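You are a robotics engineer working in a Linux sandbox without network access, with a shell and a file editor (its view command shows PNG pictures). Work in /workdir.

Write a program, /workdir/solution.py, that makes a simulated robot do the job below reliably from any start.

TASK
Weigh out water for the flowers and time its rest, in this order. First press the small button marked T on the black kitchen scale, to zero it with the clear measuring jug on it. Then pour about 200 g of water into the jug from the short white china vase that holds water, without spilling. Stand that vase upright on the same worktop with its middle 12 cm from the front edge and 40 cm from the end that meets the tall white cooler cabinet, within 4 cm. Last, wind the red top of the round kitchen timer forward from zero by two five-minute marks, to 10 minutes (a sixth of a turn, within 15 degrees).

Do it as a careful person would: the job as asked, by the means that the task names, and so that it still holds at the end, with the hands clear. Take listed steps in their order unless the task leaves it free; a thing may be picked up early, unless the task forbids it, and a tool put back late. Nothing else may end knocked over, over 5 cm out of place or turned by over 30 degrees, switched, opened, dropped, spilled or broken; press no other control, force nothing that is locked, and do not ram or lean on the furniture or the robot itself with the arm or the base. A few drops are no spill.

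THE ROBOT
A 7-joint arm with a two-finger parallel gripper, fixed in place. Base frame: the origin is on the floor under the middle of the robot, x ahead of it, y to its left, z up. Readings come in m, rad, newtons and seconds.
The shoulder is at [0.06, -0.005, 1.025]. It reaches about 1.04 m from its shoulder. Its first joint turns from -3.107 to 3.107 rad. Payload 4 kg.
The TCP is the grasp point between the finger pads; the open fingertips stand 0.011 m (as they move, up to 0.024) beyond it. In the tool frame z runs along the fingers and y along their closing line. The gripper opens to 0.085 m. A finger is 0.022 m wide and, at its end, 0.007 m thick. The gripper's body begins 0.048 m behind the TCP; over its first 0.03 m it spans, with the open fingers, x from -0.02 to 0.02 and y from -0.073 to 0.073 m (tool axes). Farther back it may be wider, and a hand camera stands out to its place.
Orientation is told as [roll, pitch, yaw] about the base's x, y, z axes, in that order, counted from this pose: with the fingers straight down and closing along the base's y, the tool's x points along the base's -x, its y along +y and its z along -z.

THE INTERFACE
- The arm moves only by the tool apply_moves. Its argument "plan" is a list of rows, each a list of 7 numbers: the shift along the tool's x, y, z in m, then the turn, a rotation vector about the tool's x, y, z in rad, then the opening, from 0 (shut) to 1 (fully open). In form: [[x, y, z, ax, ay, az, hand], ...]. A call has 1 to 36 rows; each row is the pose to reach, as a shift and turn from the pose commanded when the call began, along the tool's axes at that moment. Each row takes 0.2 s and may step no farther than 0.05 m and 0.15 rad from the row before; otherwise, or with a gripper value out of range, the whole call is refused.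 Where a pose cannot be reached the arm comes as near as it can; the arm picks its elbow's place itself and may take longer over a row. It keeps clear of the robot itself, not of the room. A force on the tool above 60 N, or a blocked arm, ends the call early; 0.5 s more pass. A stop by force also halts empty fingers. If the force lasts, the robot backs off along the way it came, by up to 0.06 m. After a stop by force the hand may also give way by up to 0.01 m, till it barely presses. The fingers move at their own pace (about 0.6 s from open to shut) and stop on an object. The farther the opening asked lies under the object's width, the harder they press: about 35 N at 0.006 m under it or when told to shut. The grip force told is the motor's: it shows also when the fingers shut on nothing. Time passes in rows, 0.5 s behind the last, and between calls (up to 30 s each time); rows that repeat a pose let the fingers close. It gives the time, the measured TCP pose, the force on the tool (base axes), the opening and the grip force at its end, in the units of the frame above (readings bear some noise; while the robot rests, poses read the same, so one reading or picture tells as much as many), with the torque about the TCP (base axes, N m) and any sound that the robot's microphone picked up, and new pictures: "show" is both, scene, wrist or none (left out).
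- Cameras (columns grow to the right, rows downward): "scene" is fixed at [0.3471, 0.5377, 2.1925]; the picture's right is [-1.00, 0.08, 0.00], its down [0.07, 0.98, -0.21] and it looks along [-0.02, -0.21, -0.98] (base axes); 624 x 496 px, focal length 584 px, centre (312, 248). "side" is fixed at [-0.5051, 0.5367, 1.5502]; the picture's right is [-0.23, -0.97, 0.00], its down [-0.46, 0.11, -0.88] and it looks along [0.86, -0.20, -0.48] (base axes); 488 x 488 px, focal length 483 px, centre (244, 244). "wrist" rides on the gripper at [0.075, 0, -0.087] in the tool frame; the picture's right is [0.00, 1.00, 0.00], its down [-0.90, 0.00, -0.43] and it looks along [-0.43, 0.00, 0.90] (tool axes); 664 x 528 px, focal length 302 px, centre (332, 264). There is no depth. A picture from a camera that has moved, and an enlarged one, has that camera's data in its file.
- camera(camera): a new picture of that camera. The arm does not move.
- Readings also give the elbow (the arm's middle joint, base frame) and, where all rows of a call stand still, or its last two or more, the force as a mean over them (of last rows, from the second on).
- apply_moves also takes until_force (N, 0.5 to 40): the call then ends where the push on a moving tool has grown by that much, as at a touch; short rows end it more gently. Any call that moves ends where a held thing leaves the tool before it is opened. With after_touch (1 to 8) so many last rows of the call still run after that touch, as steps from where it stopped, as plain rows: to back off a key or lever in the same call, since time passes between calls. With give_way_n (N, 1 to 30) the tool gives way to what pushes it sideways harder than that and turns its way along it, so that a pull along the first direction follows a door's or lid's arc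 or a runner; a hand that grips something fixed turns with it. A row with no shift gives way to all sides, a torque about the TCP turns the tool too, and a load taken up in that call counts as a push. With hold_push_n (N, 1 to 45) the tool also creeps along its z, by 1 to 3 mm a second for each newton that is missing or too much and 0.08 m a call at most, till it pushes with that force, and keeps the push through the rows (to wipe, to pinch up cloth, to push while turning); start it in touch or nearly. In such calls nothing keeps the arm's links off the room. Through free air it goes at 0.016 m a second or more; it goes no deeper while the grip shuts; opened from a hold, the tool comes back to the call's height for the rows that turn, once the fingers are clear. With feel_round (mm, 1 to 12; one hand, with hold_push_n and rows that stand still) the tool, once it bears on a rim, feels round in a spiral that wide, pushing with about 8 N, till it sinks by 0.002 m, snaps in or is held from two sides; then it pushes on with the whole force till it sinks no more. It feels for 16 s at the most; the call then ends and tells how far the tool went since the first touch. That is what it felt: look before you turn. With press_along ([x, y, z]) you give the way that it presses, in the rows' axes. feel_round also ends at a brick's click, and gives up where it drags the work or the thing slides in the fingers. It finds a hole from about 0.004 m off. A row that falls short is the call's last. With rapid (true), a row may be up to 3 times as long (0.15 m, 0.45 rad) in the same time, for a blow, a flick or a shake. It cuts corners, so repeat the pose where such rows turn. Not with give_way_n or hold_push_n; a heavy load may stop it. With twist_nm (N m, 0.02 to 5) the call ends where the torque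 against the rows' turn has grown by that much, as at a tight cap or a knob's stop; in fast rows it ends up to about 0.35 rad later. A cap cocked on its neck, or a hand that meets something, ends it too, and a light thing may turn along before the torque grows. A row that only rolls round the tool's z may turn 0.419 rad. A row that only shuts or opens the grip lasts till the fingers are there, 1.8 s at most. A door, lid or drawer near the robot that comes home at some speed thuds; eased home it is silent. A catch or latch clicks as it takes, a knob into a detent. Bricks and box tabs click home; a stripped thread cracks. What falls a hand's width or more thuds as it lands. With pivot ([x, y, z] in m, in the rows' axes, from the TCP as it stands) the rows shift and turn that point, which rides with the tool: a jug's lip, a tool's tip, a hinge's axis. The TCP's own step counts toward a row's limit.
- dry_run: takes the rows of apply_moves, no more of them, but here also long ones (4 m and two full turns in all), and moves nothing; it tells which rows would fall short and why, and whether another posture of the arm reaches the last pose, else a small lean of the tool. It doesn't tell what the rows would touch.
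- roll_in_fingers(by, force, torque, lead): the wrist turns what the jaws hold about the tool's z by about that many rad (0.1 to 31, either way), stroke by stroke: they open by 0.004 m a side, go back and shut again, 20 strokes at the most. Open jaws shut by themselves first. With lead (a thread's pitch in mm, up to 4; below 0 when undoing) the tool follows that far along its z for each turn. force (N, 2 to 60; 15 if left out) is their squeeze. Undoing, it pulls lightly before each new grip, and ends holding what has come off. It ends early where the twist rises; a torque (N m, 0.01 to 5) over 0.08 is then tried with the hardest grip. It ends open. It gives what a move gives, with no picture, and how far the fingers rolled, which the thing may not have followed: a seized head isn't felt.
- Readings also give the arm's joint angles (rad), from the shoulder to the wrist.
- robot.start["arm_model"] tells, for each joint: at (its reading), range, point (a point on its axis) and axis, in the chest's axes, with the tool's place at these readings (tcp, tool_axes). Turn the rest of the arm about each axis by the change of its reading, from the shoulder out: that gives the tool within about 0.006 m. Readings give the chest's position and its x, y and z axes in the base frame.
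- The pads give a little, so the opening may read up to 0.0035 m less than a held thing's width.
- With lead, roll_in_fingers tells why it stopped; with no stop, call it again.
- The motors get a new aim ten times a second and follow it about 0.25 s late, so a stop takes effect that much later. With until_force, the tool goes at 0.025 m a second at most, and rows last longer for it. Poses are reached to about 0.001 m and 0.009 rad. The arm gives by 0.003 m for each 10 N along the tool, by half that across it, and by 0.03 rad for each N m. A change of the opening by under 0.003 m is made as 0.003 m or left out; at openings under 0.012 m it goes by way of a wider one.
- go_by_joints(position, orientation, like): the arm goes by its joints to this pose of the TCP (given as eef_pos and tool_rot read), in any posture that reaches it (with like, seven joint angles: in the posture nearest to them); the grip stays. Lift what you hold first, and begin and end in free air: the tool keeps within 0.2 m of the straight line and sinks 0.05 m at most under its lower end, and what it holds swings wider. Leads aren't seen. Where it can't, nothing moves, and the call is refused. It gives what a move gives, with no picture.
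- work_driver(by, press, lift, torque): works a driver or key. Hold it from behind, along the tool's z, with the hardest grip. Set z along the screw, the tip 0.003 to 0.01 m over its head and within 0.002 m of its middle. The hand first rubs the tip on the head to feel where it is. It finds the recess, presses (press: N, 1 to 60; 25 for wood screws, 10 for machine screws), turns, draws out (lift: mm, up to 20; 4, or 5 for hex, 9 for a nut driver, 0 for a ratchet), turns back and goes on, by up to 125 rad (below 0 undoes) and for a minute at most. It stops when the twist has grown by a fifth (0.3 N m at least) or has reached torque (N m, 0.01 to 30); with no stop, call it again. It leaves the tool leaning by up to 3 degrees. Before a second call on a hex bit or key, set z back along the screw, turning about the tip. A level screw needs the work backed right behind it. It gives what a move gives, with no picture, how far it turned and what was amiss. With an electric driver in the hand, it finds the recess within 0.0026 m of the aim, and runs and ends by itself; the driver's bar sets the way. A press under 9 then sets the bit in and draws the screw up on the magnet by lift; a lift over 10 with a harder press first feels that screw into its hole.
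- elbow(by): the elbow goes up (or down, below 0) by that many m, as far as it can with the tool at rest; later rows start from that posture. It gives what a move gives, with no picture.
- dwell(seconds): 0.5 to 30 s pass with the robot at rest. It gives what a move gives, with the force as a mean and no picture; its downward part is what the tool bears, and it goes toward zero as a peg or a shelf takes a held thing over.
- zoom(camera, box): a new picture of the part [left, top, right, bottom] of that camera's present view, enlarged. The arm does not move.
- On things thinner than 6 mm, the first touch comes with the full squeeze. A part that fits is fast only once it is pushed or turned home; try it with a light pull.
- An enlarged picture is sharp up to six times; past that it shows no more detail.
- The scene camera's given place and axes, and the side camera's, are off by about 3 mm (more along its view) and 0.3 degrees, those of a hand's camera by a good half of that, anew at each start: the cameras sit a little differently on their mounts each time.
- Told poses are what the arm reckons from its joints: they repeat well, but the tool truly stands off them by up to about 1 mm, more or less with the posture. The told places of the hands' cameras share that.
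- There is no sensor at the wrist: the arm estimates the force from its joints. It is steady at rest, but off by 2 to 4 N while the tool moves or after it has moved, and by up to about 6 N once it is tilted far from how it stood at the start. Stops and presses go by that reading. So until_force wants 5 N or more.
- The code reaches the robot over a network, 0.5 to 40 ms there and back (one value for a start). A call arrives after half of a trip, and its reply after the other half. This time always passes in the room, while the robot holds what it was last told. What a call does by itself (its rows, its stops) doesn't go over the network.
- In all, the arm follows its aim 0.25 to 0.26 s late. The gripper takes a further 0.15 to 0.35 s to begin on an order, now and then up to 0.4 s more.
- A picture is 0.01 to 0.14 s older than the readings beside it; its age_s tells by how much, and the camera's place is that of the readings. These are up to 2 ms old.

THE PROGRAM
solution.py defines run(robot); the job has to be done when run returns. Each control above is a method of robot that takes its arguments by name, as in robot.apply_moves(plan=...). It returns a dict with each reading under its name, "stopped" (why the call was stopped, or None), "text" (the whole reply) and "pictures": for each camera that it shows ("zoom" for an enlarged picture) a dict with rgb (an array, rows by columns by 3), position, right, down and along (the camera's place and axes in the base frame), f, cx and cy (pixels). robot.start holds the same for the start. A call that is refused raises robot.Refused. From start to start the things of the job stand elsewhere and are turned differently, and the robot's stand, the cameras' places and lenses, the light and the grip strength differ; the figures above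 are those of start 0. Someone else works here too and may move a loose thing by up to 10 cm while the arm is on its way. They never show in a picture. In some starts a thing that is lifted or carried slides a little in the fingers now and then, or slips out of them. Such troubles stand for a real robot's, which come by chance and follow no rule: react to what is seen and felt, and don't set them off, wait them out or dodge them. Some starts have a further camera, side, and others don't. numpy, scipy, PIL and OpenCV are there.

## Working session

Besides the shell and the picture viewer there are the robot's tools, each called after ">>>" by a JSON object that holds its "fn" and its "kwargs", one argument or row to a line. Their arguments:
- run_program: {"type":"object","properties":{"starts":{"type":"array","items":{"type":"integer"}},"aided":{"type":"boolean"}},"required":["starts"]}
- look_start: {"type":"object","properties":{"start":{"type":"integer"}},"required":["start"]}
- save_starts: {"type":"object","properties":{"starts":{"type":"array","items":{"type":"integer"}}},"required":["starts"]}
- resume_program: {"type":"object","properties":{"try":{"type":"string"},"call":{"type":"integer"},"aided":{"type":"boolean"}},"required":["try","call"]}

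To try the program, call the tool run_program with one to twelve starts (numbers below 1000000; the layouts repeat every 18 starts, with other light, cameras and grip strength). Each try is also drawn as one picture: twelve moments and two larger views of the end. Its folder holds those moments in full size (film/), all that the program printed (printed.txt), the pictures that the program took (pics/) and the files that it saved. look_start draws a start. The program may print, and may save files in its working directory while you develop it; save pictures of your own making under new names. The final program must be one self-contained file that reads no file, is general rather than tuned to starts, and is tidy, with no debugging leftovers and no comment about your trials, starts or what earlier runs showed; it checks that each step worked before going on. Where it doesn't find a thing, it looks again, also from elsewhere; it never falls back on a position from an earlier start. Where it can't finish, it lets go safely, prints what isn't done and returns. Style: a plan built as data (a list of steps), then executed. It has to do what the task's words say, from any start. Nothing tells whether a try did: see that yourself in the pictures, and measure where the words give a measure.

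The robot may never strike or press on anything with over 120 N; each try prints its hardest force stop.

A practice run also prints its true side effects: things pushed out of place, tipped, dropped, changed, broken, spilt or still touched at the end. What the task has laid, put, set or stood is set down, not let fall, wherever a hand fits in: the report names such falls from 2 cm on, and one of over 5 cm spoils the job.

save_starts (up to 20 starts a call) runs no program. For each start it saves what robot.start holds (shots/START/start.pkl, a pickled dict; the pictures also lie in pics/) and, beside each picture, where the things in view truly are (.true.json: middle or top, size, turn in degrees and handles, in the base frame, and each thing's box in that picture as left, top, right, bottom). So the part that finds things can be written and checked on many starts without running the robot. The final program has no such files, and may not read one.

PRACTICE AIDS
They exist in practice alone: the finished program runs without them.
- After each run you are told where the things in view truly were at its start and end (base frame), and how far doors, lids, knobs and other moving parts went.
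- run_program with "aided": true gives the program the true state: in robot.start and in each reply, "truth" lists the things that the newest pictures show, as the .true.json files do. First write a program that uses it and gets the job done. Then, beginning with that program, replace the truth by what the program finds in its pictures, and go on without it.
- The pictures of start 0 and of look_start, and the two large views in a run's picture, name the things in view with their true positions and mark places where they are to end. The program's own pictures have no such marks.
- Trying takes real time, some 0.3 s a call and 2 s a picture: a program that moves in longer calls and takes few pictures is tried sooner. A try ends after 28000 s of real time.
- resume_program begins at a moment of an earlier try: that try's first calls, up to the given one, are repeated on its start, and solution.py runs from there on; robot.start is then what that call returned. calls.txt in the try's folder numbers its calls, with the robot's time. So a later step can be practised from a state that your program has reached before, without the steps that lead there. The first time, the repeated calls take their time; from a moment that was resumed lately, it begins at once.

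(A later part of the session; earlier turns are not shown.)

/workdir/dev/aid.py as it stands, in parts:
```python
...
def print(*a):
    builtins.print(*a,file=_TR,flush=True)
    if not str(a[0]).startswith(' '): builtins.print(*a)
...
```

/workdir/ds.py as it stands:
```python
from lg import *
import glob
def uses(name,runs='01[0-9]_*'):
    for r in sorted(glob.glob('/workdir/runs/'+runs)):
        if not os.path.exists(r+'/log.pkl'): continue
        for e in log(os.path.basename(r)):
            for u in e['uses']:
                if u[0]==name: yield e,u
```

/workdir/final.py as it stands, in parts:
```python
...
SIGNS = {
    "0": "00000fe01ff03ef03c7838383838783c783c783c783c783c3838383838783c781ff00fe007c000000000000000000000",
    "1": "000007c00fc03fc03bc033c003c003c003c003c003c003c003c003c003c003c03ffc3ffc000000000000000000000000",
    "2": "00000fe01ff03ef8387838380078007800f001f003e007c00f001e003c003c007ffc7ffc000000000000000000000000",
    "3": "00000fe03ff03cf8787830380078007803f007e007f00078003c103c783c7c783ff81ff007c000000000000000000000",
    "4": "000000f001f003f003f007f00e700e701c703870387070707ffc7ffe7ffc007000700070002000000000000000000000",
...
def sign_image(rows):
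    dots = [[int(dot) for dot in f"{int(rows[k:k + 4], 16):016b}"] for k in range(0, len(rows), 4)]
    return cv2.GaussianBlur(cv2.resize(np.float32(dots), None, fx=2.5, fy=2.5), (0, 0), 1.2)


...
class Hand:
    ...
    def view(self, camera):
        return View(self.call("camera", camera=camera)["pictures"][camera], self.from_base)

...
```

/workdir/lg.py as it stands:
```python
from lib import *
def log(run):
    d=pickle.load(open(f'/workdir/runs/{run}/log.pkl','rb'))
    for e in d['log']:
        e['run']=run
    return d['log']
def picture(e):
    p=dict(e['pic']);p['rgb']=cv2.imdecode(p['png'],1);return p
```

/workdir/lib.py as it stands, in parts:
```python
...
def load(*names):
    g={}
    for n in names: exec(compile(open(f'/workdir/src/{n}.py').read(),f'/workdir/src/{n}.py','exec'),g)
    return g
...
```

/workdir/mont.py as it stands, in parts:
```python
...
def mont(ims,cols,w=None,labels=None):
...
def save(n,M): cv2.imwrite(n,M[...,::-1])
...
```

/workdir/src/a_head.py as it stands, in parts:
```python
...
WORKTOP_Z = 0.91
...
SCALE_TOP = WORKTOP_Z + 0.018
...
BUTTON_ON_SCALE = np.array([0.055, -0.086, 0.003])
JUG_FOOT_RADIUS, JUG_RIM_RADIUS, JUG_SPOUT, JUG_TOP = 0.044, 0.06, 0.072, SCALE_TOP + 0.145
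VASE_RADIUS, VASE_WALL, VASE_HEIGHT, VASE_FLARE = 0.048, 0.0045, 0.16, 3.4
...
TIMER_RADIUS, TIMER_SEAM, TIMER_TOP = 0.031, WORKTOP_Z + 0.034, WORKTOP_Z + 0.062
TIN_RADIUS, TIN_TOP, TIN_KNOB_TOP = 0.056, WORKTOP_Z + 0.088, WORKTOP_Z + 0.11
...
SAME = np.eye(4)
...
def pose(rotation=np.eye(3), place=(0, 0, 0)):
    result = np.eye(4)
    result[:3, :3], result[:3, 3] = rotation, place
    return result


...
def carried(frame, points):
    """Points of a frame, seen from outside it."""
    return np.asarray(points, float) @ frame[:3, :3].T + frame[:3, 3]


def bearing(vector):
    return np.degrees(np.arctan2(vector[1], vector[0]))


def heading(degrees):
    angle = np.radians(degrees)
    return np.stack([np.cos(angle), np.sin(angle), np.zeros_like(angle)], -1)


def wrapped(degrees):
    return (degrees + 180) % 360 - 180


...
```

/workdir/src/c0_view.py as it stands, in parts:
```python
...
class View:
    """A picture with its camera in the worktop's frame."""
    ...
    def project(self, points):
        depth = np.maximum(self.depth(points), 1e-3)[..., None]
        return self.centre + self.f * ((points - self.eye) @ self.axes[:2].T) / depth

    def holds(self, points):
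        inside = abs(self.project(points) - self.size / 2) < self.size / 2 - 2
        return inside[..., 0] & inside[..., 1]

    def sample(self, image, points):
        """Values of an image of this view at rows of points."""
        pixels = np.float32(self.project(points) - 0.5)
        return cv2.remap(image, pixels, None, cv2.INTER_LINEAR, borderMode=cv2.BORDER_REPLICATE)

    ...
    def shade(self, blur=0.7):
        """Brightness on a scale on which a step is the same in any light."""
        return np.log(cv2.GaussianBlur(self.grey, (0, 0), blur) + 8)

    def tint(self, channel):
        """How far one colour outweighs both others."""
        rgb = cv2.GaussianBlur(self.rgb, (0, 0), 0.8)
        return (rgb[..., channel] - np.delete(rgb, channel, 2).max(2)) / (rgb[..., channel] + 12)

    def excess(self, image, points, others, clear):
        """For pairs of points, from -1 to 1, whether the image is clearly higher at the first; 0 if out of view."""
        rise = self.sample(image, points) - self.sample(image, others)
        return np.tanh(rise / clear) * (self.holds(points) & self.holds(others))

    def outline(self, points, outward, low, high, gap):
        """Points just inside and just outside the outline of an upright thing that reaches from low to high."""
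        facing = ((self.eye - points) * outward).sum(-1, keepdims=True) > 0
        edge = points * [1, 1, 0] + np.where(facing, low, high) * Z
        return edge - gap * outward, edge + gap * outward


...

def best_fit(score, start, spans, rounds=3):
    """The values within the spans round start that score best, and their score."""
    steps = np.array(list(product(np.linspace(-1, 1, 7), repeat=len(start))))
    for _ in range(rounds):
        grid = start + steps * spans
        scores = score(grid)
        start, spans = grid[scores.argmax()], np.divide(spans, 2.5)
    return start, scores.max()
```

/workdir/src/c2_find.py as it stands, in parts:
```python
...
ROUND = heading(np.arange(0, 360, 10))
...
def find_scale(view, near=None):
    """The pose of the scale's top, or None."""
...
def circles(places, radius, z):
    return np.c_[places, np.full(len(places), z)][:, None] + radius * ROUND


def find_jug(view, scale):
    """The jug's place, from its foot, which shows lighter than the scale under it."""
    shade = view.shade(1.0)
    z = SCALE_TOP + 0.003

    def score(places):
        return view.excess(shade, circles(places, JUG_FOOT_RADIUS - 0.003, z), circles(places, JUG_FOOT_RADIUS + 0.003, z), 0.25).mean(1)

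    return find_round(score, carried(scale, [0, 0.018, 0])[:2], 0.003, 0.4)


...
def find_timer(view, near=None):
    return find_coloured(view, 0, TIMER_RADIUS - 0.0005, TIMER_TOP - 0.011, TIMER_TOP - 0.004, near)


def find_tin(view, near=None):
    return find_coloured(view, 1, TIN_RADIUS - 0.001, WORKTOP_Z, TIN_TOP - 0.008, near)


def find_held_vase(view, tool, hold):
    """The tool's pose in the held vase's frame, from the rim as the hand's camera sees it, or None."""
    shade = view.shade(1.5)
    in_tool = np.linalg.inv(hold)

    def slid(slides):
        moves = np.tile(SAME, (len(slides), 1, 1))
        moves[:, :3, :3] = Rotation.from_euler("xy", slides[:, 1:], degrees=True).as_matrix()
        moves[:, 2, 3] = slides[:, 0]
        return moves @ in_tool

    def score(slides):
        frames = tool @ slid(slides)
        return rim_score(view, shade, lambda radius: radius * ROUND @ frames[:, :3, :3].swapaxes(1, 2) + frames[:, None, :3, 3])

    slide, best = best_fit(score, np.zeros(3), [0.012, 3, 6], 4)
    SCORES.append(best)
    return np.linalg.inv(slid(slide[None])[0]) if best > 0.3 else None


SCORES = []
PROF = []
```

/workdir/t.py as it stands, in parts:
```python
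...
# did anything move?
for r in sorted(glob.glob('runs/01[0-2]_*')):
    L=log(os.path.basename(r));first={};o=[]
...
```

View /workdir/v/a.png

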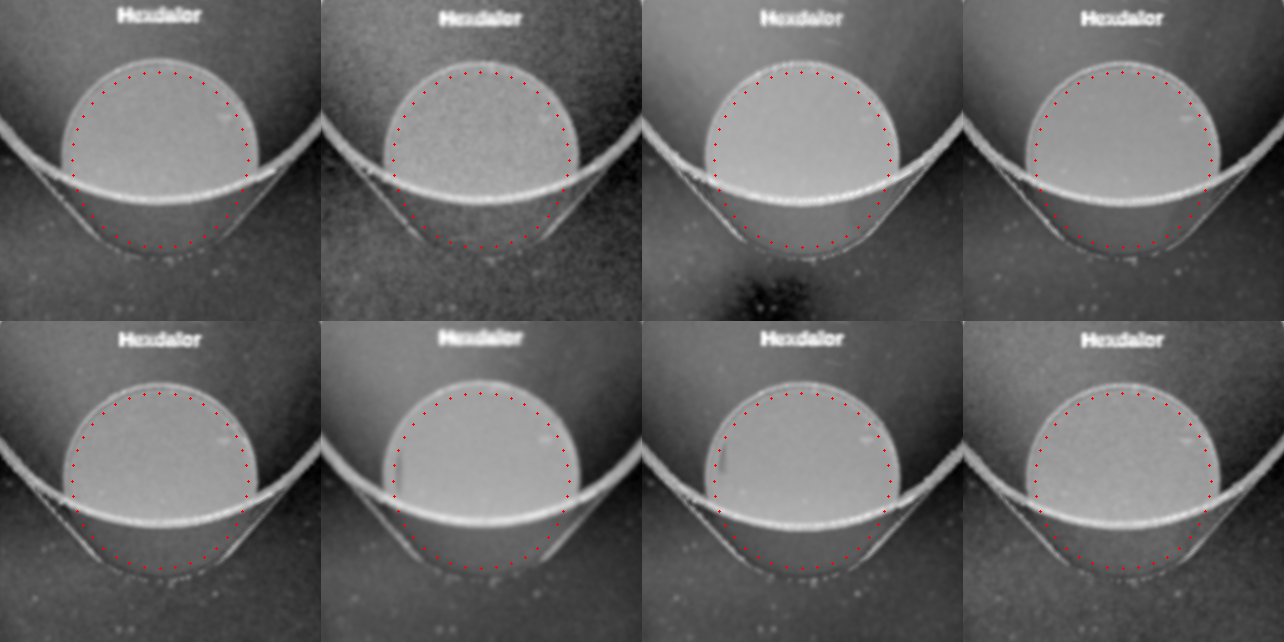

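```bash
cd /workdir && sed -i 's/JUG_TOP = 0.044, 0.06/JUG_TOP = 0.049, 0.06/' src/a_head.py && cat > t3.py <<'E'
from ds import *
import time
globals().update(load('a_head','c0_view','c1_read','c2_find'))
S0=pose(place=[-.15,.16,SCALE_TOP])
def stats(tag,R):
    R=np.array(R,float);ok=np.isfinite(R[:,0]);print(tag,'n',len(R),'miss',(~ok).sum(),'mean',R[ok,:2].mean(0).round(1),'max',np.hypot(R[ok,0],R[ok,1]).max().round(1),'scores',np.percentile(R[:,2],[0,5,25,50,100]).round(2),flush=True)
def rec(g,t): return [*(1000*(g-t) if g is not None else [np.nan]*2),SCORES[-1]]
V=lambda e:View(picture(e),np.linalg.inv(e['to_base']))
what=sys.argv[1].split(',')
if 'jug' in what:
    stats('jug',[rec(find_jug(V(e),S0),u[2]) for e,u in uses('jug')])
    R=[];Q=[]
    for e,u in uses('held','01[12]_*'):
        F=u[1][0]@np.linalg.inv(u[1][1])
        if abs(F[0,3]+.36)<.005 and F[2,2]>.99 and (not Q or Q[-1]!=e['run']): Q.append(e['run']);R.append(rec(find_jug(V(e),S0),np.array([-.15,.178])))
    stats('jug staging',R)
    stats('jug scene',[rec(find_jug(V(e),S0),np.array([-.15,.178])) for e,u in uses('vase','01[12]_*') if e['cam']=='scene'])
for name,f in(('vase',find_vase),('timer',find_timer)):
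  if name in what:
    R={}
    for e,u in uses(name):
        if u[2] is None: continue
        near=u[1][0]+[.008,-.005] if len(u[1]) else None;tn={'vase':'china posy vase','timer':'dial'}[name]
        t=time.time();g=f(V(e),near);r=rec(g,u[2]);R.setdefault((e['cam'],near is None,tn in e['truth']),[]).append(r)
        if g is None and tn in e['truth'] or np.hypot(*r[:2])>(18 if e['cam']!='wrist' else 6): print('  ',name,e['run'],e['n'],e['cam'],near is None,np.round(r,2),u[2].round(2),'%.1fs'%(time.time()-t))
    for k in R:
        try: stats(f'{name} {k}',R[k])
        except ValueError: print(name,k,'all none',len(R[k]),np.max(R[k],0)[2])
if 'tin' in what:
    R={}
    for e,u in uses('timer'): R.setdefault((e['cam'],'lid' in e['truth']),[]).append(rec(find_tin(V(e)),np.array([-.39,.42])))
    for k in R:
        try: stats(f'tin {k}',R[k])
        except ValueError: print('tin',k,'all none',len(R[k]),np.max(R[k],0)[2])
E
export OMP_NUM_THREADS=1; (python3 t3.py jug,vase > v/o1.txt &  python3 t3.py timer,tin > v/o2.txt; wait); cat v/o1.txt v/o2.txt
```

```text
jug n 30 miss 0 mean [0.9 1.5] max 7.1 scores [0.48 0.49 0.51 0.52 0.64]
jug staging n 17 miss 5 mean [-0.2 -1.7] max 6.2 scores [0.36 0.37 0.4  0.41 0.53]
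jug scene n 17 miss 1 mean [-1.6  0.7] max 22.4 scores [0.33 0.42 0.52 0.54 0.97]
   vase 010_start9 71 scene True [-263.84  313.76    0.58] [-0.31  0.09] 2.4s
   vase 010_start9 75 wrist False [ nan  nan 0.39] [-0.37  0.04] 0.1s
   vase 010_start9 78 wrist False [ 10.6 -36.4   0.4] [-0.37  0.04] 0.1s
   vase 010_start9 80 wrist False [ nan  nan 0.35] [-0.37  0.04] 0.1s
   vase 010_start9 86 scene True [-212.23  363.97    0.6 ] [-0.37  0.04] 2.3s
   vase 010_start9 90 wrist False [ nan  nan 0.38] [-0.37  0.04] 0.1s
   vase 010_start9 92 wrist False [ nan  nan 0.36] [-0.37  0.04] 0.1s
   vase 010_start9 98 scene True [-209.03  364.37    0.6 ] [-0.37  0.04] 2.4s
   vase 010_start9 102 wrist False [ 11.  -38.    0.4] [-0.37  0.04] 0.1s
   vase 010_start9 104 wrist False [ nan  nan 0.36] [-0.37  0.04] 0.1s
   vase 010_start9 110 scene True [-212.23  363.97    0.58] [-0.37  0.04] 2.4s
   vase 010_start9 114 wrist False [  4.   -41.4    0.49] [-0.37  0.04] 0.1s
   vase 010_start9 116 wrist False [ nan  nan 0.38] [-0.37  0.04] 0.1s
vase ('scene', True, True) n 30 miss 0 mean [-30.   46.3] max 421.3 scores [0.58 0.59 0.88 0.89 0.93]
vase ('wrist', False, True) n 86 miss 6 mean [ 0.6 -2.4] max 41.6 scores [0.35 0.38 0.75 0.82 0.9 ]
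   timer 010_start1 20 wrist True [ nan  nan 0.16] [-0.65  0.08] 0.5s
   timer 010_start2 20 wrist True [ nan  nan 0.01] [-0.66  0.13] 0.5s
   timer 010_start3 21 wrist True [nan nan  0.] [-0.75  0.4 ] 0.4s
   timer 010_start4 101 scene True [ nan  nan 0.06] [-0.66  0.21] 0.5s
   timer 010_start4 103 scene True [ nan  nan 0.06] [-0.66  0.21] 0.5s
   timer 010_start4 105 scene True [ nan  nan 0.06] [-0.66  0.21] 0.5s
   timer 010_start4 107 scene True [ nan  nan 0.06] [-0.66  0.21] 0.4s
   timer 010_start9 78 wrist True [nan nan  0.] [-0.37  0.24] 0.5s
   timer 010_start9 90 wrist True [nan nan  0.] [-0.37  0.24] 0.5s
   timer 010_start9 102 wrist True [nan nan  0.] [-0.37  0.24] 0.5s
   timer 010_start9 114 wrist True [nan nan  0.] [-0.37  0.24] 0.5s
   timer 011_start10 29 wrist True [nan nan  0.] [-0.34  0.31] 0.5s
   timer 011_start10 90 scene True [ nan  nan 0.04] [-0.34  0.31] 0.5s
   timer 011_start9 97 scene True [ nan  nan 0.11] [-0.37  0.24] 0.5s
   timer 012_start13 18 wrist True [nan nan  0.] [-0.32  0.31] 0.5s
   timer 012_start14 21 wrist True [nan nan  0.] [-0.49  0.5 ] 0.5s
   timer 012_start21 19 wrist True [nan nan  0.] [-0.75  0.4 ] 0.5s
   timer 012_start30 19 wrist True [ nan  nan 0.18] [-0.66  0.21] 0.5s
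   timer 012_start33 19 wrist True [nan nan  0.] [-0.73  0.43] 0.5s
   timer 012_start35 19 wrist True [ nan  nan 0.37] [-0.68  0.12] 0.5s
   timer 012_start37 18 wrist True [nan nan 0.3] [-0.65  0.08] 0.5s
timer ('scene', True, True) n 59 miss 6 mean [ 0.1 -0.3] max 10.3 scores [0.04 0.06 0.97 0.97 0.98]
timer ('wrist', True, True) n 39 miss 15 mean [ 0.4 -0.3] max 4.3 scores [0.   0.   0.01 0.65 0.98]
timer ('wrist', False, True) n 88 miss 0 mean [ 0.2 -0.9] max 5.1 scores [0.95 0.96 0.96 0.97 0.98]
tin ('scene', False) n 23 miss 18 mean [-1.  -1.6] max 7.7 scores [0.   0.   0.   0.08 0.71]
tin ('wrist', True) n 109 miss 86 mean [-0.   3.1] max 8.7 scores [0.   0.   0.   0.16 0.75]
tin ('scene', True) n 36 miss 27 mean [-1.7  0.7] max 7.7 scores [0.   0.   0.   0.05 0.71]
tin ('wrist', False) n 18 miss 15 mean [2.6 5. ] max 12.6 scores [0.   0.   0.   0.04 0.51]
```

```bash
cd /workdir && cat > t4.py <<'E'
from ds import *
globals().update(load('a_head','c0_view','c1_read','c2_find'))
V=lambda e:View(picture(e),np.linalg.inv(e['to_base']))
seen=set()
for e,u in uses('timer','012*'):
    if e['cam']=='wrist' and e['run'] not in seen:
        v=V(e);P=circles(np.array([[-.39,.42]]),.035,TIN_TOP)
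        if v.holds(P).all(): seen.add(e['run']);print(e['run'],np.median(v.sample(v.rgb,P)[0],0),np.percentile(v.sample(v.tint(1),P),[10,50,90]).round(2),np.percentile(v.tint(1),[50,80]).round(2))
E=[(V(e)) for e,u in uses('jug','012*')];E=[(v,v.shade(1.),find_scale(v,pose(place=[-.15,.16,SCALE_TOP]))) for v in E]
for z in(.928,.931,.934):
  print(z,[round(float(np.mean([v.excess(sh,circles(carried(s,[[0,.018,0]])[:,:2],r-.0025,z),circles(carried(s,[[0,.018,0]])[:,:2],r+.0025,z),.12).mean() for v,sh,s in E])),2) for r in(.047,.048,.049,.05,.051)])
E
python3 t4.py
```

```text
012_start13 [26.658203 46.59082  25.072266] [-0.01  0.35  0.38] [-0.01  0.01]
012_start14 [38.418457 68.12549  36.590332] [0.34 0.36 0.37] [-0.01  0.01]
012_start29 [20.390625 19.661133 16.504395] [-0.05 -0.01  0.26] [-0.05 -0.02]
012_start30 [39.851562 68.49512  40.07422 ] [0.13 0.36 0.37] [0.01 0.02]
012_start34 [45.25293  75.71875  40.223633] [0.25 0.34 0.36] [-0.05 -0.02]
012_start35 [16.793457 16.240723 15.31543 ] [-0.02 -0.    0.31] [-0.02  0.  ]
012_start42 [56.126953 88.325195 48.820312] [-0.05  0.03  0.34] [-0.05 -0.04]
012_start59 [20.503906 20.125    18.100586] [-0.03 -0.    0.03] [-0.03 -0.01]
0.928 [-0.01, 0.2, 0.44, 0.62, 0.74]
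0.931 [0.2, 0.39, 0.52, 0.61, 0.71]
0.934 [0.42, 0.45, 0.52, 0.59, 0.66]
```

```bash
cd /workdir && cat > t4.py <<'E'
from ds import *
globals().update(load('a_head','c0_view','c1_read','c2_find'))
V=lambda e:View(picture(e),np.linalg.inv(e['to_base']))
ims=[];lab=[];seen={}
for e,u in uses('timer','01[12]*'):
    if e['cam']=='wrist' and len(u[1]) and np.linalg.norm(u[2]-[-.39,.42])<.24 and seen.setdefault(e['run'],0)<3:
        seen[e['run']]+=1;v=V(e);g=find_tin(v);im=np.ascontiguousarray(picture(e)['rgb'])
        for p in v.project(view_pts:=v.outline(circles(np.array([[-.39,.42]]),.055,0),ROUND,WORKTOP_Z,TIN_TOP-.008,0)[0][0]): cv2.circle(im,tuple(np.clip(p,-9,2000).astype(int)),3,(255,0,255),-1)
        ims.append(im);lab.append('%s %.2f'%(e['run'][4:],SCORES[-1]))
save('v/a.png',mont(ims[:16],4,1328,lab))
E
python3 t4.py
```

```text
(no output)
```

View /workdir/v/a.png

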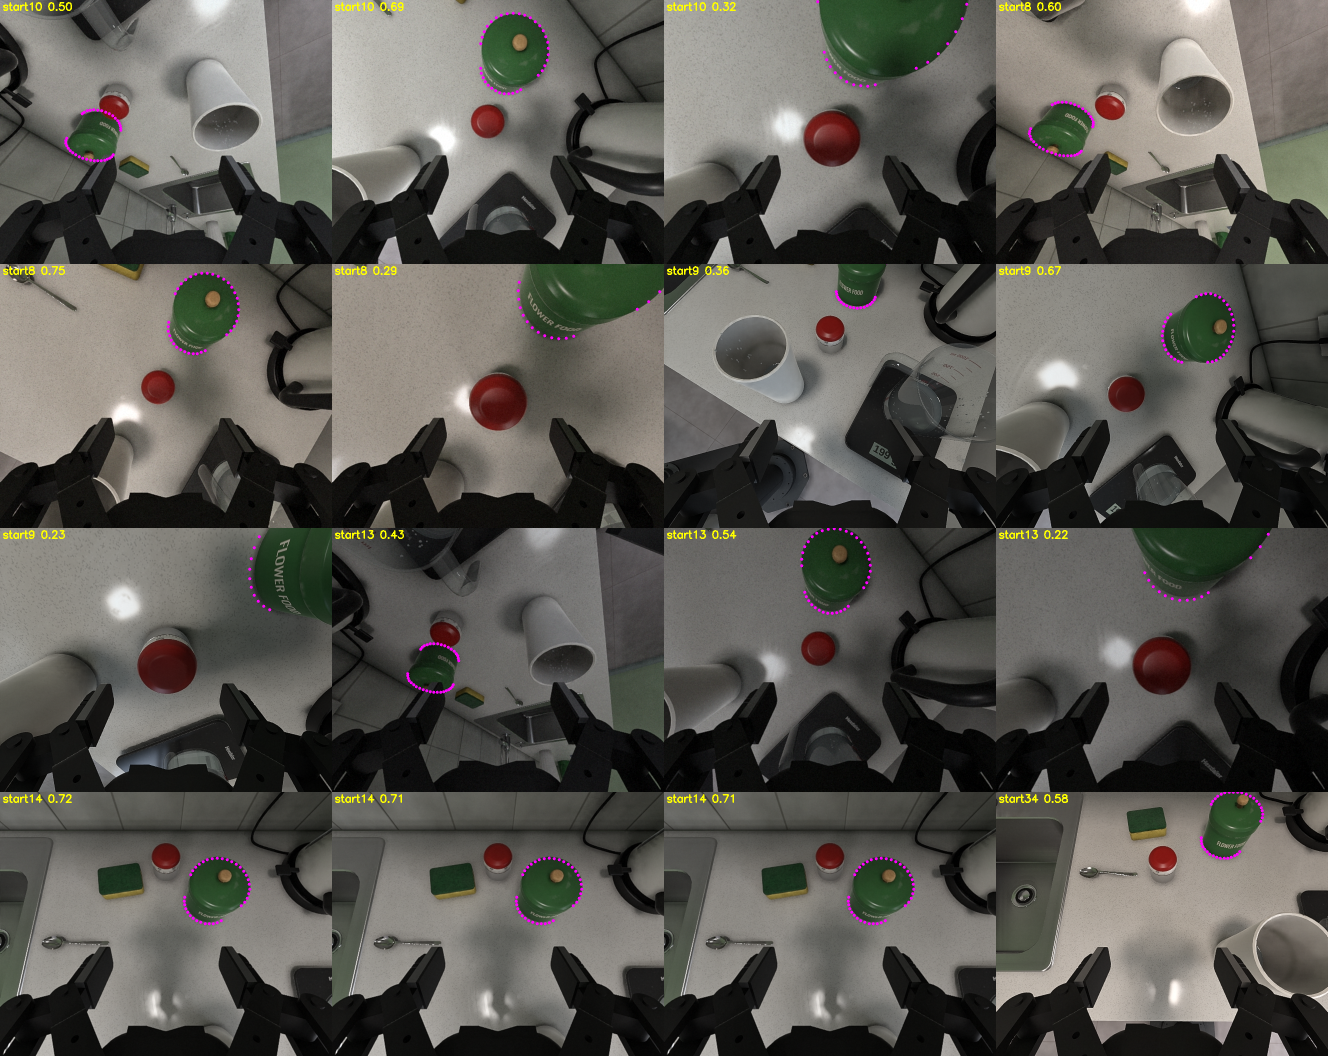

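```bash
cd /workdir && python3 - <<'E'
s=open('src/c2_find.py').read()
s=s.replace('''    z = SCALE_TOP + 0.003

    def score(places):
        return view.excess(shade, circles(places, JUG_FOOT_RADIUS - 0.003, z), circles(places, JUG_FOOT_RADIUS + 0.003, z), 0.25).mean(1)
''','''
    def score(places):
        inside, outside = (circles(places, JUG_FOOT_RADIUS + gap, SCALE_TOP) for gap in (-0.002, 0.003))
        return view.excess(shade, inside, outside, 0.12).mean(1)
''')
open('src/c2_find.py','w').write(s)
E
sed -i 's/JUG_TOP = 0.049, 0.06/JUG_TOP = 0.051, 0.06/' src/a_head.py
cat > t5.py <<'E'
from ds import *
import time
globals().update(load('a_head','c0_view','c1_read','c2_find'))
V=lambda e:View(picture(e),np.linalg.inv(e['to_base']))
R=[];K=[]
for e,u in uses('held',sys.argv[1]):
    tool,hold=u[1]
    if u[2] is None: continue
    g=find_held_vase(V(e),tool,hold);F=tool@np.linalg.inv(u[2]);tilt=np.degrees(np.arccos(min(1,F[2,2])))
    if g is None: R.append([tilt,SCORES[-1],*[np.nan]*3])
    else:
        D=np.linalg.inv(u[2])@g;R.append([tilt,SCORES[-1],1000*(g[2,3]-u[2][2,3]),*Rotation.from_matrix(D[:3,:3]).as_euler('xyz',degrees=True)[:2]])
    K.append((e['run'],e['n']))
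R=np.array(R)
for lo,hi in((0,10),(10,50),(50,65),(65,90)):
    r=R[(R[:,0]>=lo)&(R[:,0]<hi)];print(lo,len(r),'miss',np.isnan(r[:,2]).sum(),'score',np.percentile(r[:,1],[0,10,50,90]).round(2),'mean',np.nanmean(r[:,2:],0).round(1),'sd',np.nanstd(r[:,2:],0).round(1),'max',np.nanmax(abs(r[:,2:]),0).round(1))
for k,r in zip(K,R):
    if abs(r[2])>4 or abs(r[3:]).max()>4: print(k,r.round(2))
E
export OMP_NUM_THREADS=1; python3 t3.py jug > v/o1.txt & python3 t5.py '01[12]_*' | head -40; wait; cat v/o1.txt
```

```text
0 88 miss 0 score [0.48 0.6  0.69 0.76] mean [ 1.5 -0.8 -0.2] sd [3.3 2.2 2.7] max [14.5  4.4  8.2]
10 95 miss 0 score [0.48 0.54 0.62 0.73] mean [ 2.5 -0.1 -0.9] sd [3.5 2.4 3.2] max [15.2  5.3  8. ]
50 44 miss 0 score [0.52 0.56 0.62 0.72] mean [ 4.   0.7 -1.7] sd [4.9 1.7 3.2] max [16.8  4.1  8.6]
65 59 miss 0 score [0.5  0.54 0.64 0.72] mean [1.6 1.3 0.1] sd [4.1 2.1 3. ] max [16.8  5.6  7.4]
('011_start10', 38) [ 0.04  0.7   4.06 -0.17 -2.3 ]
('011_start10', 42) [39.15  0.71  6.38 -2.92 -1.25]
('011_start10', 46) [44.87  0.64  4.11 -0.54 -2.9 ]
('011_start10', 50) [49.16  0.66  4.1  -0.08 -2.99]
('011_start10', 54) [55.05  0.7   4.66 -0.19 -3.29]
('011_start10', 58) [60.01  0.7   4.76 -1.5  -1.93]
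('011_start10', 62) [65.95  0.69  5.99  0.46 -3.54]
('011_start10', 70) [74.15  0.66  4.22 -1.1  -1.35]
('011_start10', 78) [38.96  0.72  4.81 -0.26 -3.35]
('011_start2', 25) [ 1.01  0.55  4.28  1.44 -0.85]
('011_start2', 27) [ 0.98  0.59  8.52  1.03 -3.66]
('011_start2', 29) [1.   0.59 4.48 1.99 0.01]
('011_start2', 31) [38.06  0.6  -1.21  1.01  4.94]
('011_start2', 33) [38.1   0.57  4.27  3.66 -0.83]
('011_start2', 35) [43.84  0.54 15.2   1.08 -5.4 ]
('011_start2', 39) [49.13  0.66  8.67  1.93 -1.67]
('011_start2', 44) [55.06  0.61  8.81  1.38 -1.63]
('011_start2', 49) [59.99  0.6   8.29  2.52 -1.23]
('011_start2', 54) [68.03  0.56  8.25  1.   -2.66]
('011_start2', 68) [74.09  0.55  4.2   3.28 -1.19]
('011_start2', 80) [41.    0.55  5.39  2.29 -3.55]
('011_start2', 82) [40.13  0.6  11.19 -2.32 -5.01]
('011_start2', 84) [ 1.06  0.63 14.54  1.65 -8.13]
('011_start2', 87) [ 1.03  0.57  8.17 -0.8  -4.74]
('011_start7', 30) [ 0.25  0.73  4.64 -4.04 -1.93]
('011_start7', 32) [38.81  0.7  -3.86  3.75  5.45]
('011_start7', 34) [38.91  0.53  4.09 -2.74 -1.96]
('011_start7', 36) [44.82  0.61  4.67 -4.39 -0.89]
('011_start7', 40) [49.97  0.64  4.85 -3.93  0.29]
('011_start7', 53) [65.89  0.62 -3.32  2.67  5.59]
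('011_start7', 63) [73.91  0.58 -3.4   3.34  6.33]
('011_start7', 74) [38.9   0.51  7.05  5.26 -4.14]
('011_start7', 76) [40.78  0.54  5.09 -2.99 -2.67]
('011_start7', 80) [ 1.97  0.69  4.02 -3.84  2.32]
('011_start7', 84) [ 1.97  0.72  3.56 -4.02  1.84]
('011_start8', 25) [ 0.13  0.62  4.83 -3.27 -1.71]
jug n 30 miss 0 mean [-0.2 -1.2] max 5.1 scores [0.74 0.76 0.78 0.79 0.87]
jug staging n 17 miss 0 mean [ 1.9 -0.3] max 10.2 scores [0.42 0.43 0.45 0.48 0.62]
jug scene n 17 miss 0 mean [-2.8 -1.6] max 29.8 scores [0.4  0.49 0.58 0.61 0.99]
```

```bash
cd /workdir && cat > t6.py <<'E'
from ds import *
globals().update(load('a_head','c0_view','c1_read','c2_find'))
V=lambda e:View(picture(e),np.linalg.inv(e['to_base']))
want={('011_start2',27),('011_start2',35),('011_start2',84),('011_start7',53),('011_start10',62),('012_start34',0)};ims=[]
for e,u in uses('held','011*'):
    if (e['run'],e['n']) in want:
        v=V(e);F=u[1][0]@np.linalg.inv(u[2]);im=u8(v.rgb**.7)
        for r,z in((.048,0),(.0435,0),(.0385,-.16),(.0433,-.08)):
            for p in v.project(carried(F,r*ROUND+z*Z)): cv2.circle(im,tuple(np.clip(p,-9,2000).astype(int)),1,(255,0,255),-1)
        ims.append(im[130:,:440] if v.project(F[:3,3])[0]<332 else im[130:,-440:])
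save('v/a.png',mont(ims,3))
E
python3 t6.py
```

```text
(no output)
```

View /workdir/v/a.png

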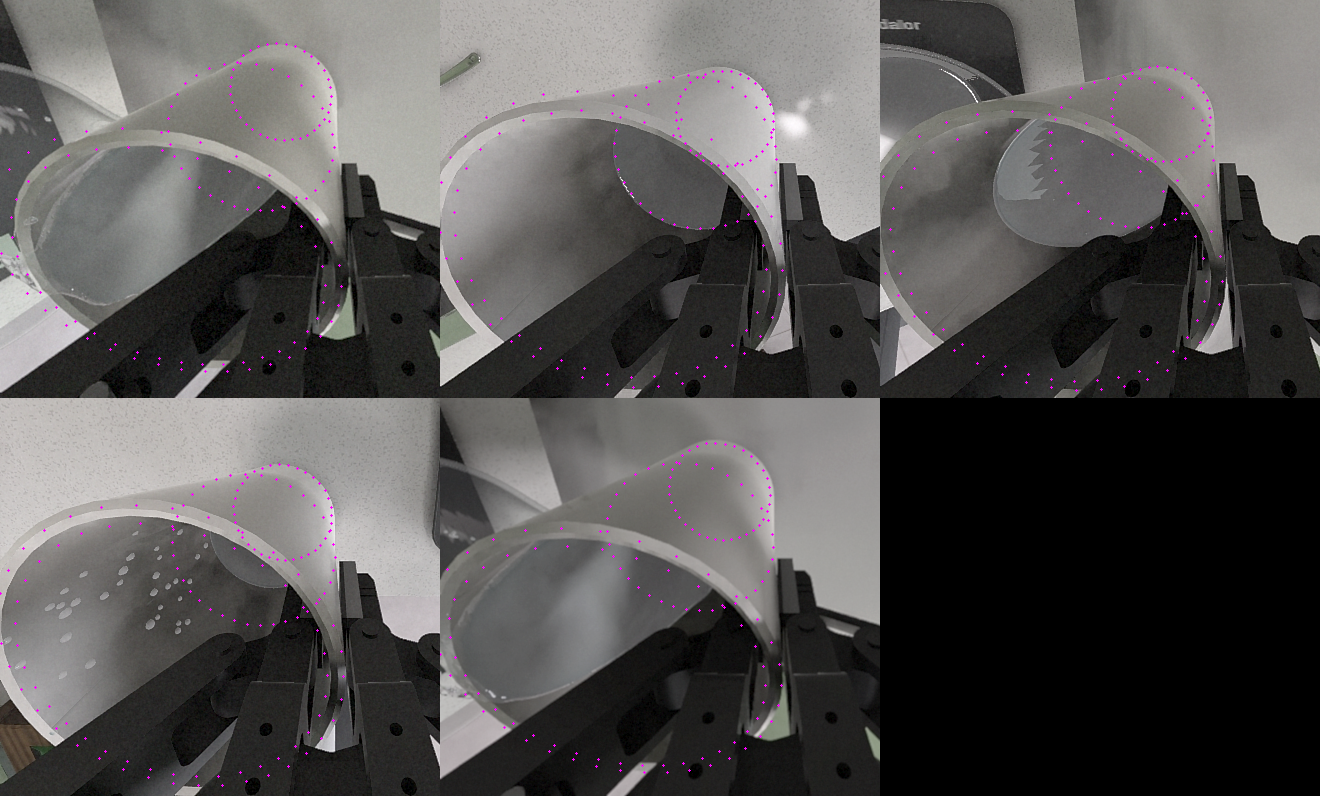

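```bash
cd /workdir && python3 - <<'E'
s=open('src/c0_view.py').read()
s=s.replace("def best_fit(score, start, spans, rounds=3):","def best_fit(score, start, spans, rounds=3, count=7):").replace("np.linspace(-1, 1, 7), repeat","np.linspace(-1, 1, count), repeat").replace("np.divide(spans, 2.5)","np.divide(spans, count / 2.8)")
open('src/c0_view.py','w').write(s)
s=open('src/c2_find.py').read()
a=s.index('def find_held_vase');b=s.index('SCORES = []')
s=s[:a]+'''def find_held_vase(view, tool, hold):
    """The tool's pose in the held vase's frame, from its rim and outline in the hand's picture, or None."""
    shade = view.shade(1.2)
    eye = carried(hold @ np.linalg.inv(tool), view.eye)
    graze = np.degrees(np.arccos(min(1, VASE_RADIUS / np.hypot(*eye[:2]))))
    outward = heading(bearing(eye) + graze * np.r_[[-1] * 8, np.linspace(-1, 1, 16), [1] * 8])
    depths = VASE_HEIGHT * np.r_[np.linspace(0.3, 0.95, 8), [1] * 16, np.linspace(0.3, 0.95, 8)][:, None]
    body = (VASE_RADIUS - depths * np.tan(np.radians(VASE_FLARE))) * outward - depths * Z

    def slid(slides):
        moves = np.tile(SAME, (len(slides), 1, 1))
        moves[:, :3, :3] = Rotation.from_euler("xy", slides[:, 1:], degrees=True).as_matrix()
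        moves[:, 2, 3] = slides[:, 0]
        return moves @ np.linalg.inv(hold)

    def score(slides):
        frames = tool @ slid(slides)

        def edge(points, gap):
            sides = [(points + side * gap) @ frames[:, :3, :3].swapaxes(1, 2) + frames[:, None, :3, 3] for side in (1, -1)]
            return view.excess(shade, *sides, 0.2)

        inner, outer = (edge(radius * ROUND, 0.001 * ROUND) for radius in (VASE_RADIUS - RW, VASE_RADIUS - RO))
        fit = inner.mean(1) + 0.5 * abs(outer).mean(1) + abs(edge(body, 0.002 * outward)).mean(1)
        return fit - PR * abs(slides[:, 1:]).sum(1)

    slide, best = best_fit(score, np.array([0.004, 0, 0]), [0.014, 3, 6], 2, 13)
    SCORES.append(best)
    return np.linalg.inv(slid(slide[None])[0]) if best > 0.3 else None


RW, RO, PR = 0.0042, 0.0005, 0.01
'''+s[b:]
open('src/c2_find.py','w').write(s)
E
export OMP_NUM_THREADS=1; python3 t5.py '011_*' > v/o1.txt & python3 t5.py '012_*' > v/o2.txt; wait; head -14 v/o1.txt; head -14 v/o2.txt
```

```text
0 26 miss 0 score [1.08 1.25 1.35 1.55] mean [ 1.2  0.3 -0.1] sd [2.3 1.1 1.7] max [5.4 2.2 5.2]
10 30 miss 0 score [1.08 1.12 1.26 1.4 ] mean [ 0.9  0.3 -0. ] sd [2.4 1.4 0.8] max [3.8 2.5 2.8]
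50 11 miss 0 score [1.24 1.29 1.34 1.52] mean [ 1.5  1.4 -0.1] sd [2.4 0.4 0.6] max [3.7 1.8 1.4]
65 20 miss 0 score [1.3  1.31 1.46 1.58] mean [ 1.4  1.2 -0.4] sd [2.6 0.4 0.5] max [5.  2.2 1.1]
('011_start10', 83) [ 1.    1.29  4.36 -0.8   5.2 ]
('011_start2', 25) [ 1.01  1.54  5.17 -0.31 -0.17]
('011_start2', 58) [73.08  1.41  4.38  1.2  -0.35]
('011_start2', 68) [74.09  1.42  5.02  1.01 -0.25]
('011_start2', 74) [74.14  1.42  4.35  1.11 -0.55]
('011_start7', 63) [73.91  1.31  4.62  1.08  0.32]
('011_start9', 27) [ 1.07  1.53  5.44  0.73 -0.95]
('011_start9', 85) [ 1.97  1.46 -2.73  1.43 -4.34]
0 62 miss 0 score [1.28 1.34 1.47 1.59] mean [-0.6  0.1 -0.3] sd [2.1 0.9 1.3] max [4.  2.6 4.8]
10 65 miss 0 score [1.06 1.09 1.19 1.48] mean [ 0.6 -0.3 -0.2] sd [2.5 1.4 1.5] max [6.8 3.5 4.2]
50 33 miss 0 score [1.09 1.16 1.26 1.32] mean [ 0.6  0.9 -0.5] sd [2.4 0.9 0.7] max [4.9 2.8 2.1]
65 39 miss 0 score [1.16 1.25 1.31 1.41] mean [ 0.5  1.1 -0.3] sd [2.1 0.8 1. ] max [4.8 3.3 2.6]
('012_start13', 52) [65.92  1.35  4.37  0.58 -0.94]
('012_start14', 42) [61.25  1.31  4.89  1.45 -0.39]
('012_start14', 46) [67.21  1.33  4.85  1.51 -0.73]
('012_start14', 60) [74.21  1.41  4.44  1.24 -0.55]
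('012_start14', 70) [51.04  1.16  4.14  0.48 -1.08]
('012_start14', 72) [51.15  1.34  4.5   1.04 -0.16]
('012_start33', 34) [39.87  1.16  4.42 -1.43  3.83]
('012_start33', 36) [39.71  1.16  6.85 -3.17  3.04]
('012_start33', 38) [44.99  1.1   5.21 -1.16  3.66]
('012_start33', 74) [ 1.96  1.45  3.73 -1.01  4.43]
```

```bash
cd /workdir && cat > t7.py <<'E'
from ds import *
globals().update(load('a_head','c0_view','c1_read','c2_find'))
V=lambda e:View(picture(e),np.linalg.inv(e['to_base']))
ims=[];lab=[];seen={}
for e,u in uses('dial','01[12]*'):
    if seen.setdefault(e['run'],0)>1: continue
    seen[e['run']]+=1
    v=V(e);t=find_timer(v,u[1][0]);face=bearing(v.eye[:2]-t);ang=face+np.arange(-70,70.1,.35)
    P=np.r_[t,0]+.031*heading(ang)[None]+np.arange(.966,.925,-.0003)[:,None,None]*Z
    T=e['all'].get('kitchen timer');py=None if not T else wrapped(T['yaw']-bearing(e['to_base'][:,0])-90-face)
    ims.append(u8(v.sample(v.rgb,P)));lab.append('%s p%s w%.0f'%(e['run'][9:],py and round(py),u[2]))
save('v/a.png',mont(ims[:21],3,None,lab))
E
python3 t7.py
```

```text
(no output)
```

View /workdir/v/a.png

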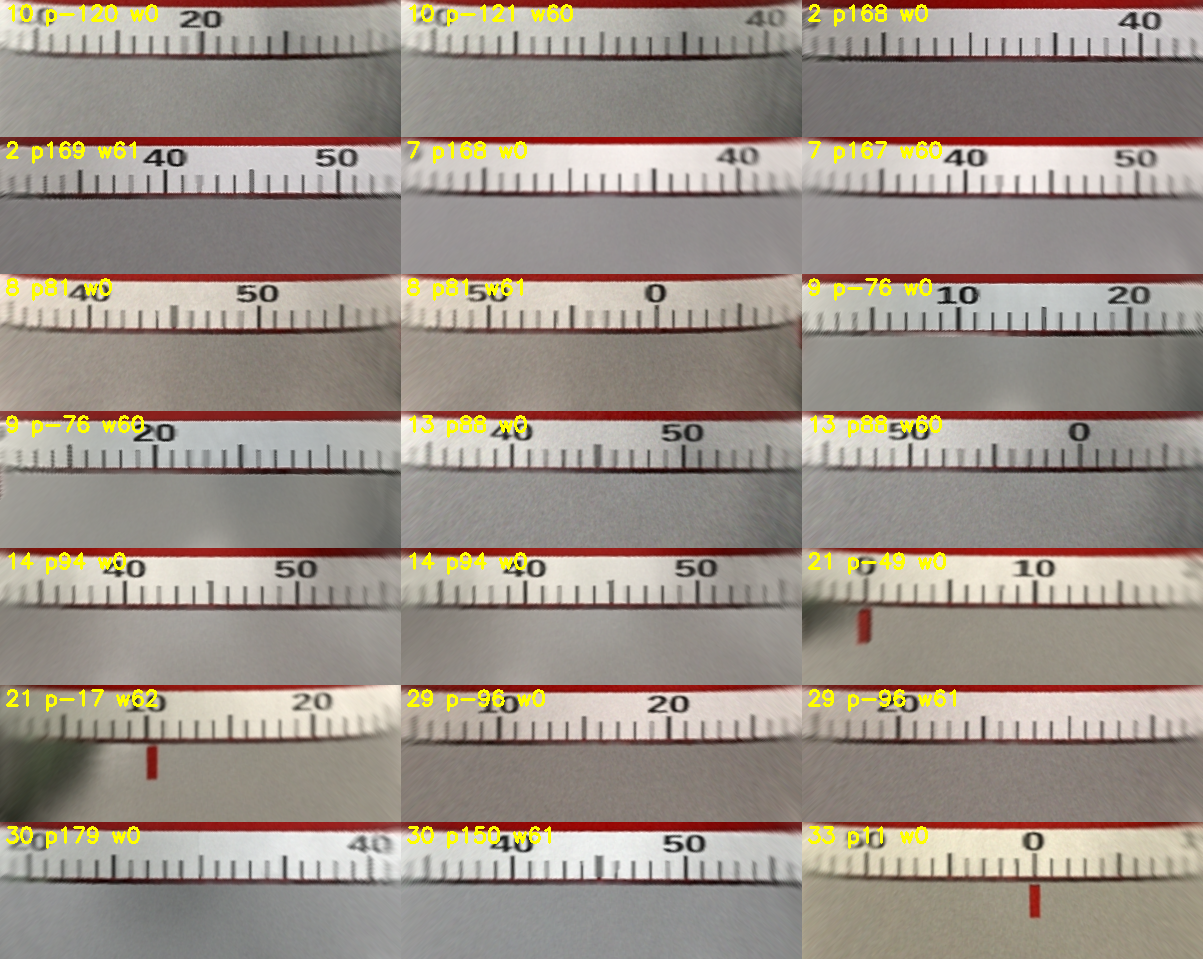

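```bash
cd /workdir && cat > src/c3_dial.py <<'E'
# ---------------------------------------------------------------- reading the timer

def number_image(minutes):
    image = np.zeros((50, 120), np.float32)
    digits = str(minutes)
    for place, digit in enumerate(digits):
        left = 58 + 36 * place - 18 * len(digits)
        image[:, left:left + 40] += sign_image(SIGNS[digit])[:50]
    return image


def read_dial(view, timer):
    """The bearings of the dial's zero mark and of the pointer on the base, each None where it can't be told."""
    bearings = bearing(view.eye[:2] - timer) + np.arange(-62, 62, 0.218)
    ring = np.r_[timer, 0] + (TIMER_RADIUS - 0.0003) * heading(bearings)

    def band(image, high, low):
        return view.sample(image, ring + np.arange(high, low, -0.000112)[:, None, None] * Z)

    ink = -band(cv2.GaussianBlur(view.rgb[..., 0], (0, 0), 1.0), TIMER_SEAM + 0.0185, TIMER_SEAM + 0.0085)
    numbers = (0, 10, 20, 40, 50)
    fits = np.array([cv2.matchTemplate(ink, number_image(number), cv2.TM_CCOEFF_NORMED).max(0) for number in numbers])
    best, column = np.unravel_index(fits.argmax(), fits.shape)
    rival = np.delete(fits, best, 0)[:, max(0, column - 25):column + 25].max()
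    SCORES.append((fits.max(), fits.max() - rival))
    zero = bearings[column + 60] - 6 * numbers[best] if fits.max() > 0.7 and fits.max() - rival > 0.05 else None
    red = band(view.tint(0), TIMER_SEAM - 0.005, TIMER_SEAM - 0.01).mean(0) > 0.3
    return zero, bearings[red].mean() if 8 < red.sum() < 40 else None


E
cat > t7.py <<'E'
from ds import *
globals().update(load('a_head','c0_view','c1_read','c2_find','c3_dial'))
V=lambda e:View(picture(e),np.linalg.inv(e['to_base']));o=[]
for e,u in uses('dial','01[12]*'):
    v=V(e);t=find_timer(v,u[1][0]);z,p=read_dial(v,t);T=log(e['run'])[-1]['all'].get('kitchen timer');py=T['yaw']-bearing(e['to_base'][:,0])-90
    o.append('%s %.2f %.2f z %s p %s'%(e['run'][9:],*SCORES[-1],z and round(wrapped(z-py+u[2])),p and round(wrapped(p-py))))
print(' | '.join(o))
for r in sorted(glob.glob('runs/01[0-2]_*')):
    L=log(os.path.basename(r));first={};o=[]
    for e in L:
        for n,t in e['truth'].items():
            if 'centre' not in t: continue
            if n=='china posy vase' and e['hold'] is not None: first[n]=None
            first.setdefault(n,t['centre'])
            if first[n] is not None and np.linalg.norm(np.subtract(first[n],t['centre']))>.01: o.append((e['n'],n));first[n]=t['centre']
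    if o: print(r,o)
E
python3 t7.py
```

```text
10 0.92 0.16 z 1 p None | 10 0.42 0.01 z None p None | 2 0.81 0.18 z 0 p None | 2 0.95 0.23 z 0 p None | 7 0.84 0.18 z 2 p None | 7 0.93 0.21 z 1 p None | 8 0.93 0.19 z 0 p None | 8 0.93 0.32 z 0 p None | 9 0.95 0.14 z 0 p None | 9 0.94 0.17 z 0 p None | 13 0.94 0.21 z 1 p None | 13 0.90 0.15 z 0 p None | 14 0.94 0.20 z 0 p None | 14 0.94 0.20 z 0 p None | 14 0.94 0.20 z 0 p None | 14 0.94 0.20 z 0 p None | 14 0.94 0.20 z 0 p None | 21 0.94 0.14 z -1 p None | 21 0.88 0.12 z 0 p None | 29 0.93 0.15 z 0 p None | 29 0.91 0.15 z 0 p None | 30 0.43 0.01 z None p None | 30 0.94 0.19 z 0 p None | 33 0.93 0.32 z 3 p None | 33 0.93 0.29 z 1 p 1 | 33 0.94 0.14 z 0 p None | 34 0.92 0.16 z 1 p None | 34 0.92 0.23 z -1 p None | 35 0.83 0.14 z 0 p None | 35 0.90 0.30 z 0 p None | 37 0.91 0.31 z 0 p None | 37 0.95 0.15 z 0 p 0 | 42 0.91 0.14 z 0 p None | 42 0.29 0.09 z None p None | 58 0.94 0.22 z 1 p None | 58 0.93 0.19 z 0 p None | 59 0.93 0.21 z 0 p None | 59 0.94 0.19 z 0 p None
runs/010_start7 [(87, 'measuring jug')]
```

```bash
cd /workdir && cat > t7.py <<'E'
from ds import *
globals().update(load('a_head','c0_view','c1_read','c2_find','c3_dial'))
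V=lambda e:View(picture(e),np.linalg.inv(e['to_base']));ims=[]
for e,u in [*uses('dial','012_start21'),*uses('dial','012_start42')]:
    v=V(e);t=find_timer(v,u[1][0]);ims.append(cv2.resize(picture(e)['rgb'],(330,330),interpolation=cv2.INTER_AREA))
    ring=np.r_[t,0]+.0307*heading(bearing(v.eye[:2]-t)+np.arange(-62,62,.218));r=v.sample(v.tint(0),ring+np.arange(.939,.934,-.000112)[:,None,None]*Z).mean(0);print((r>.3).sum(),r.max(),v.rgb.shape)
save('v/a.png',mont(ims,4))
E
python3 t7.py
```

```text
0 0.23010802 (528, 664, 3)
0 0.23088919 (528, 664, 3)
0 0.062087297 (528, 664, 3)
0 0.058721494 (528, 664, 3)
```

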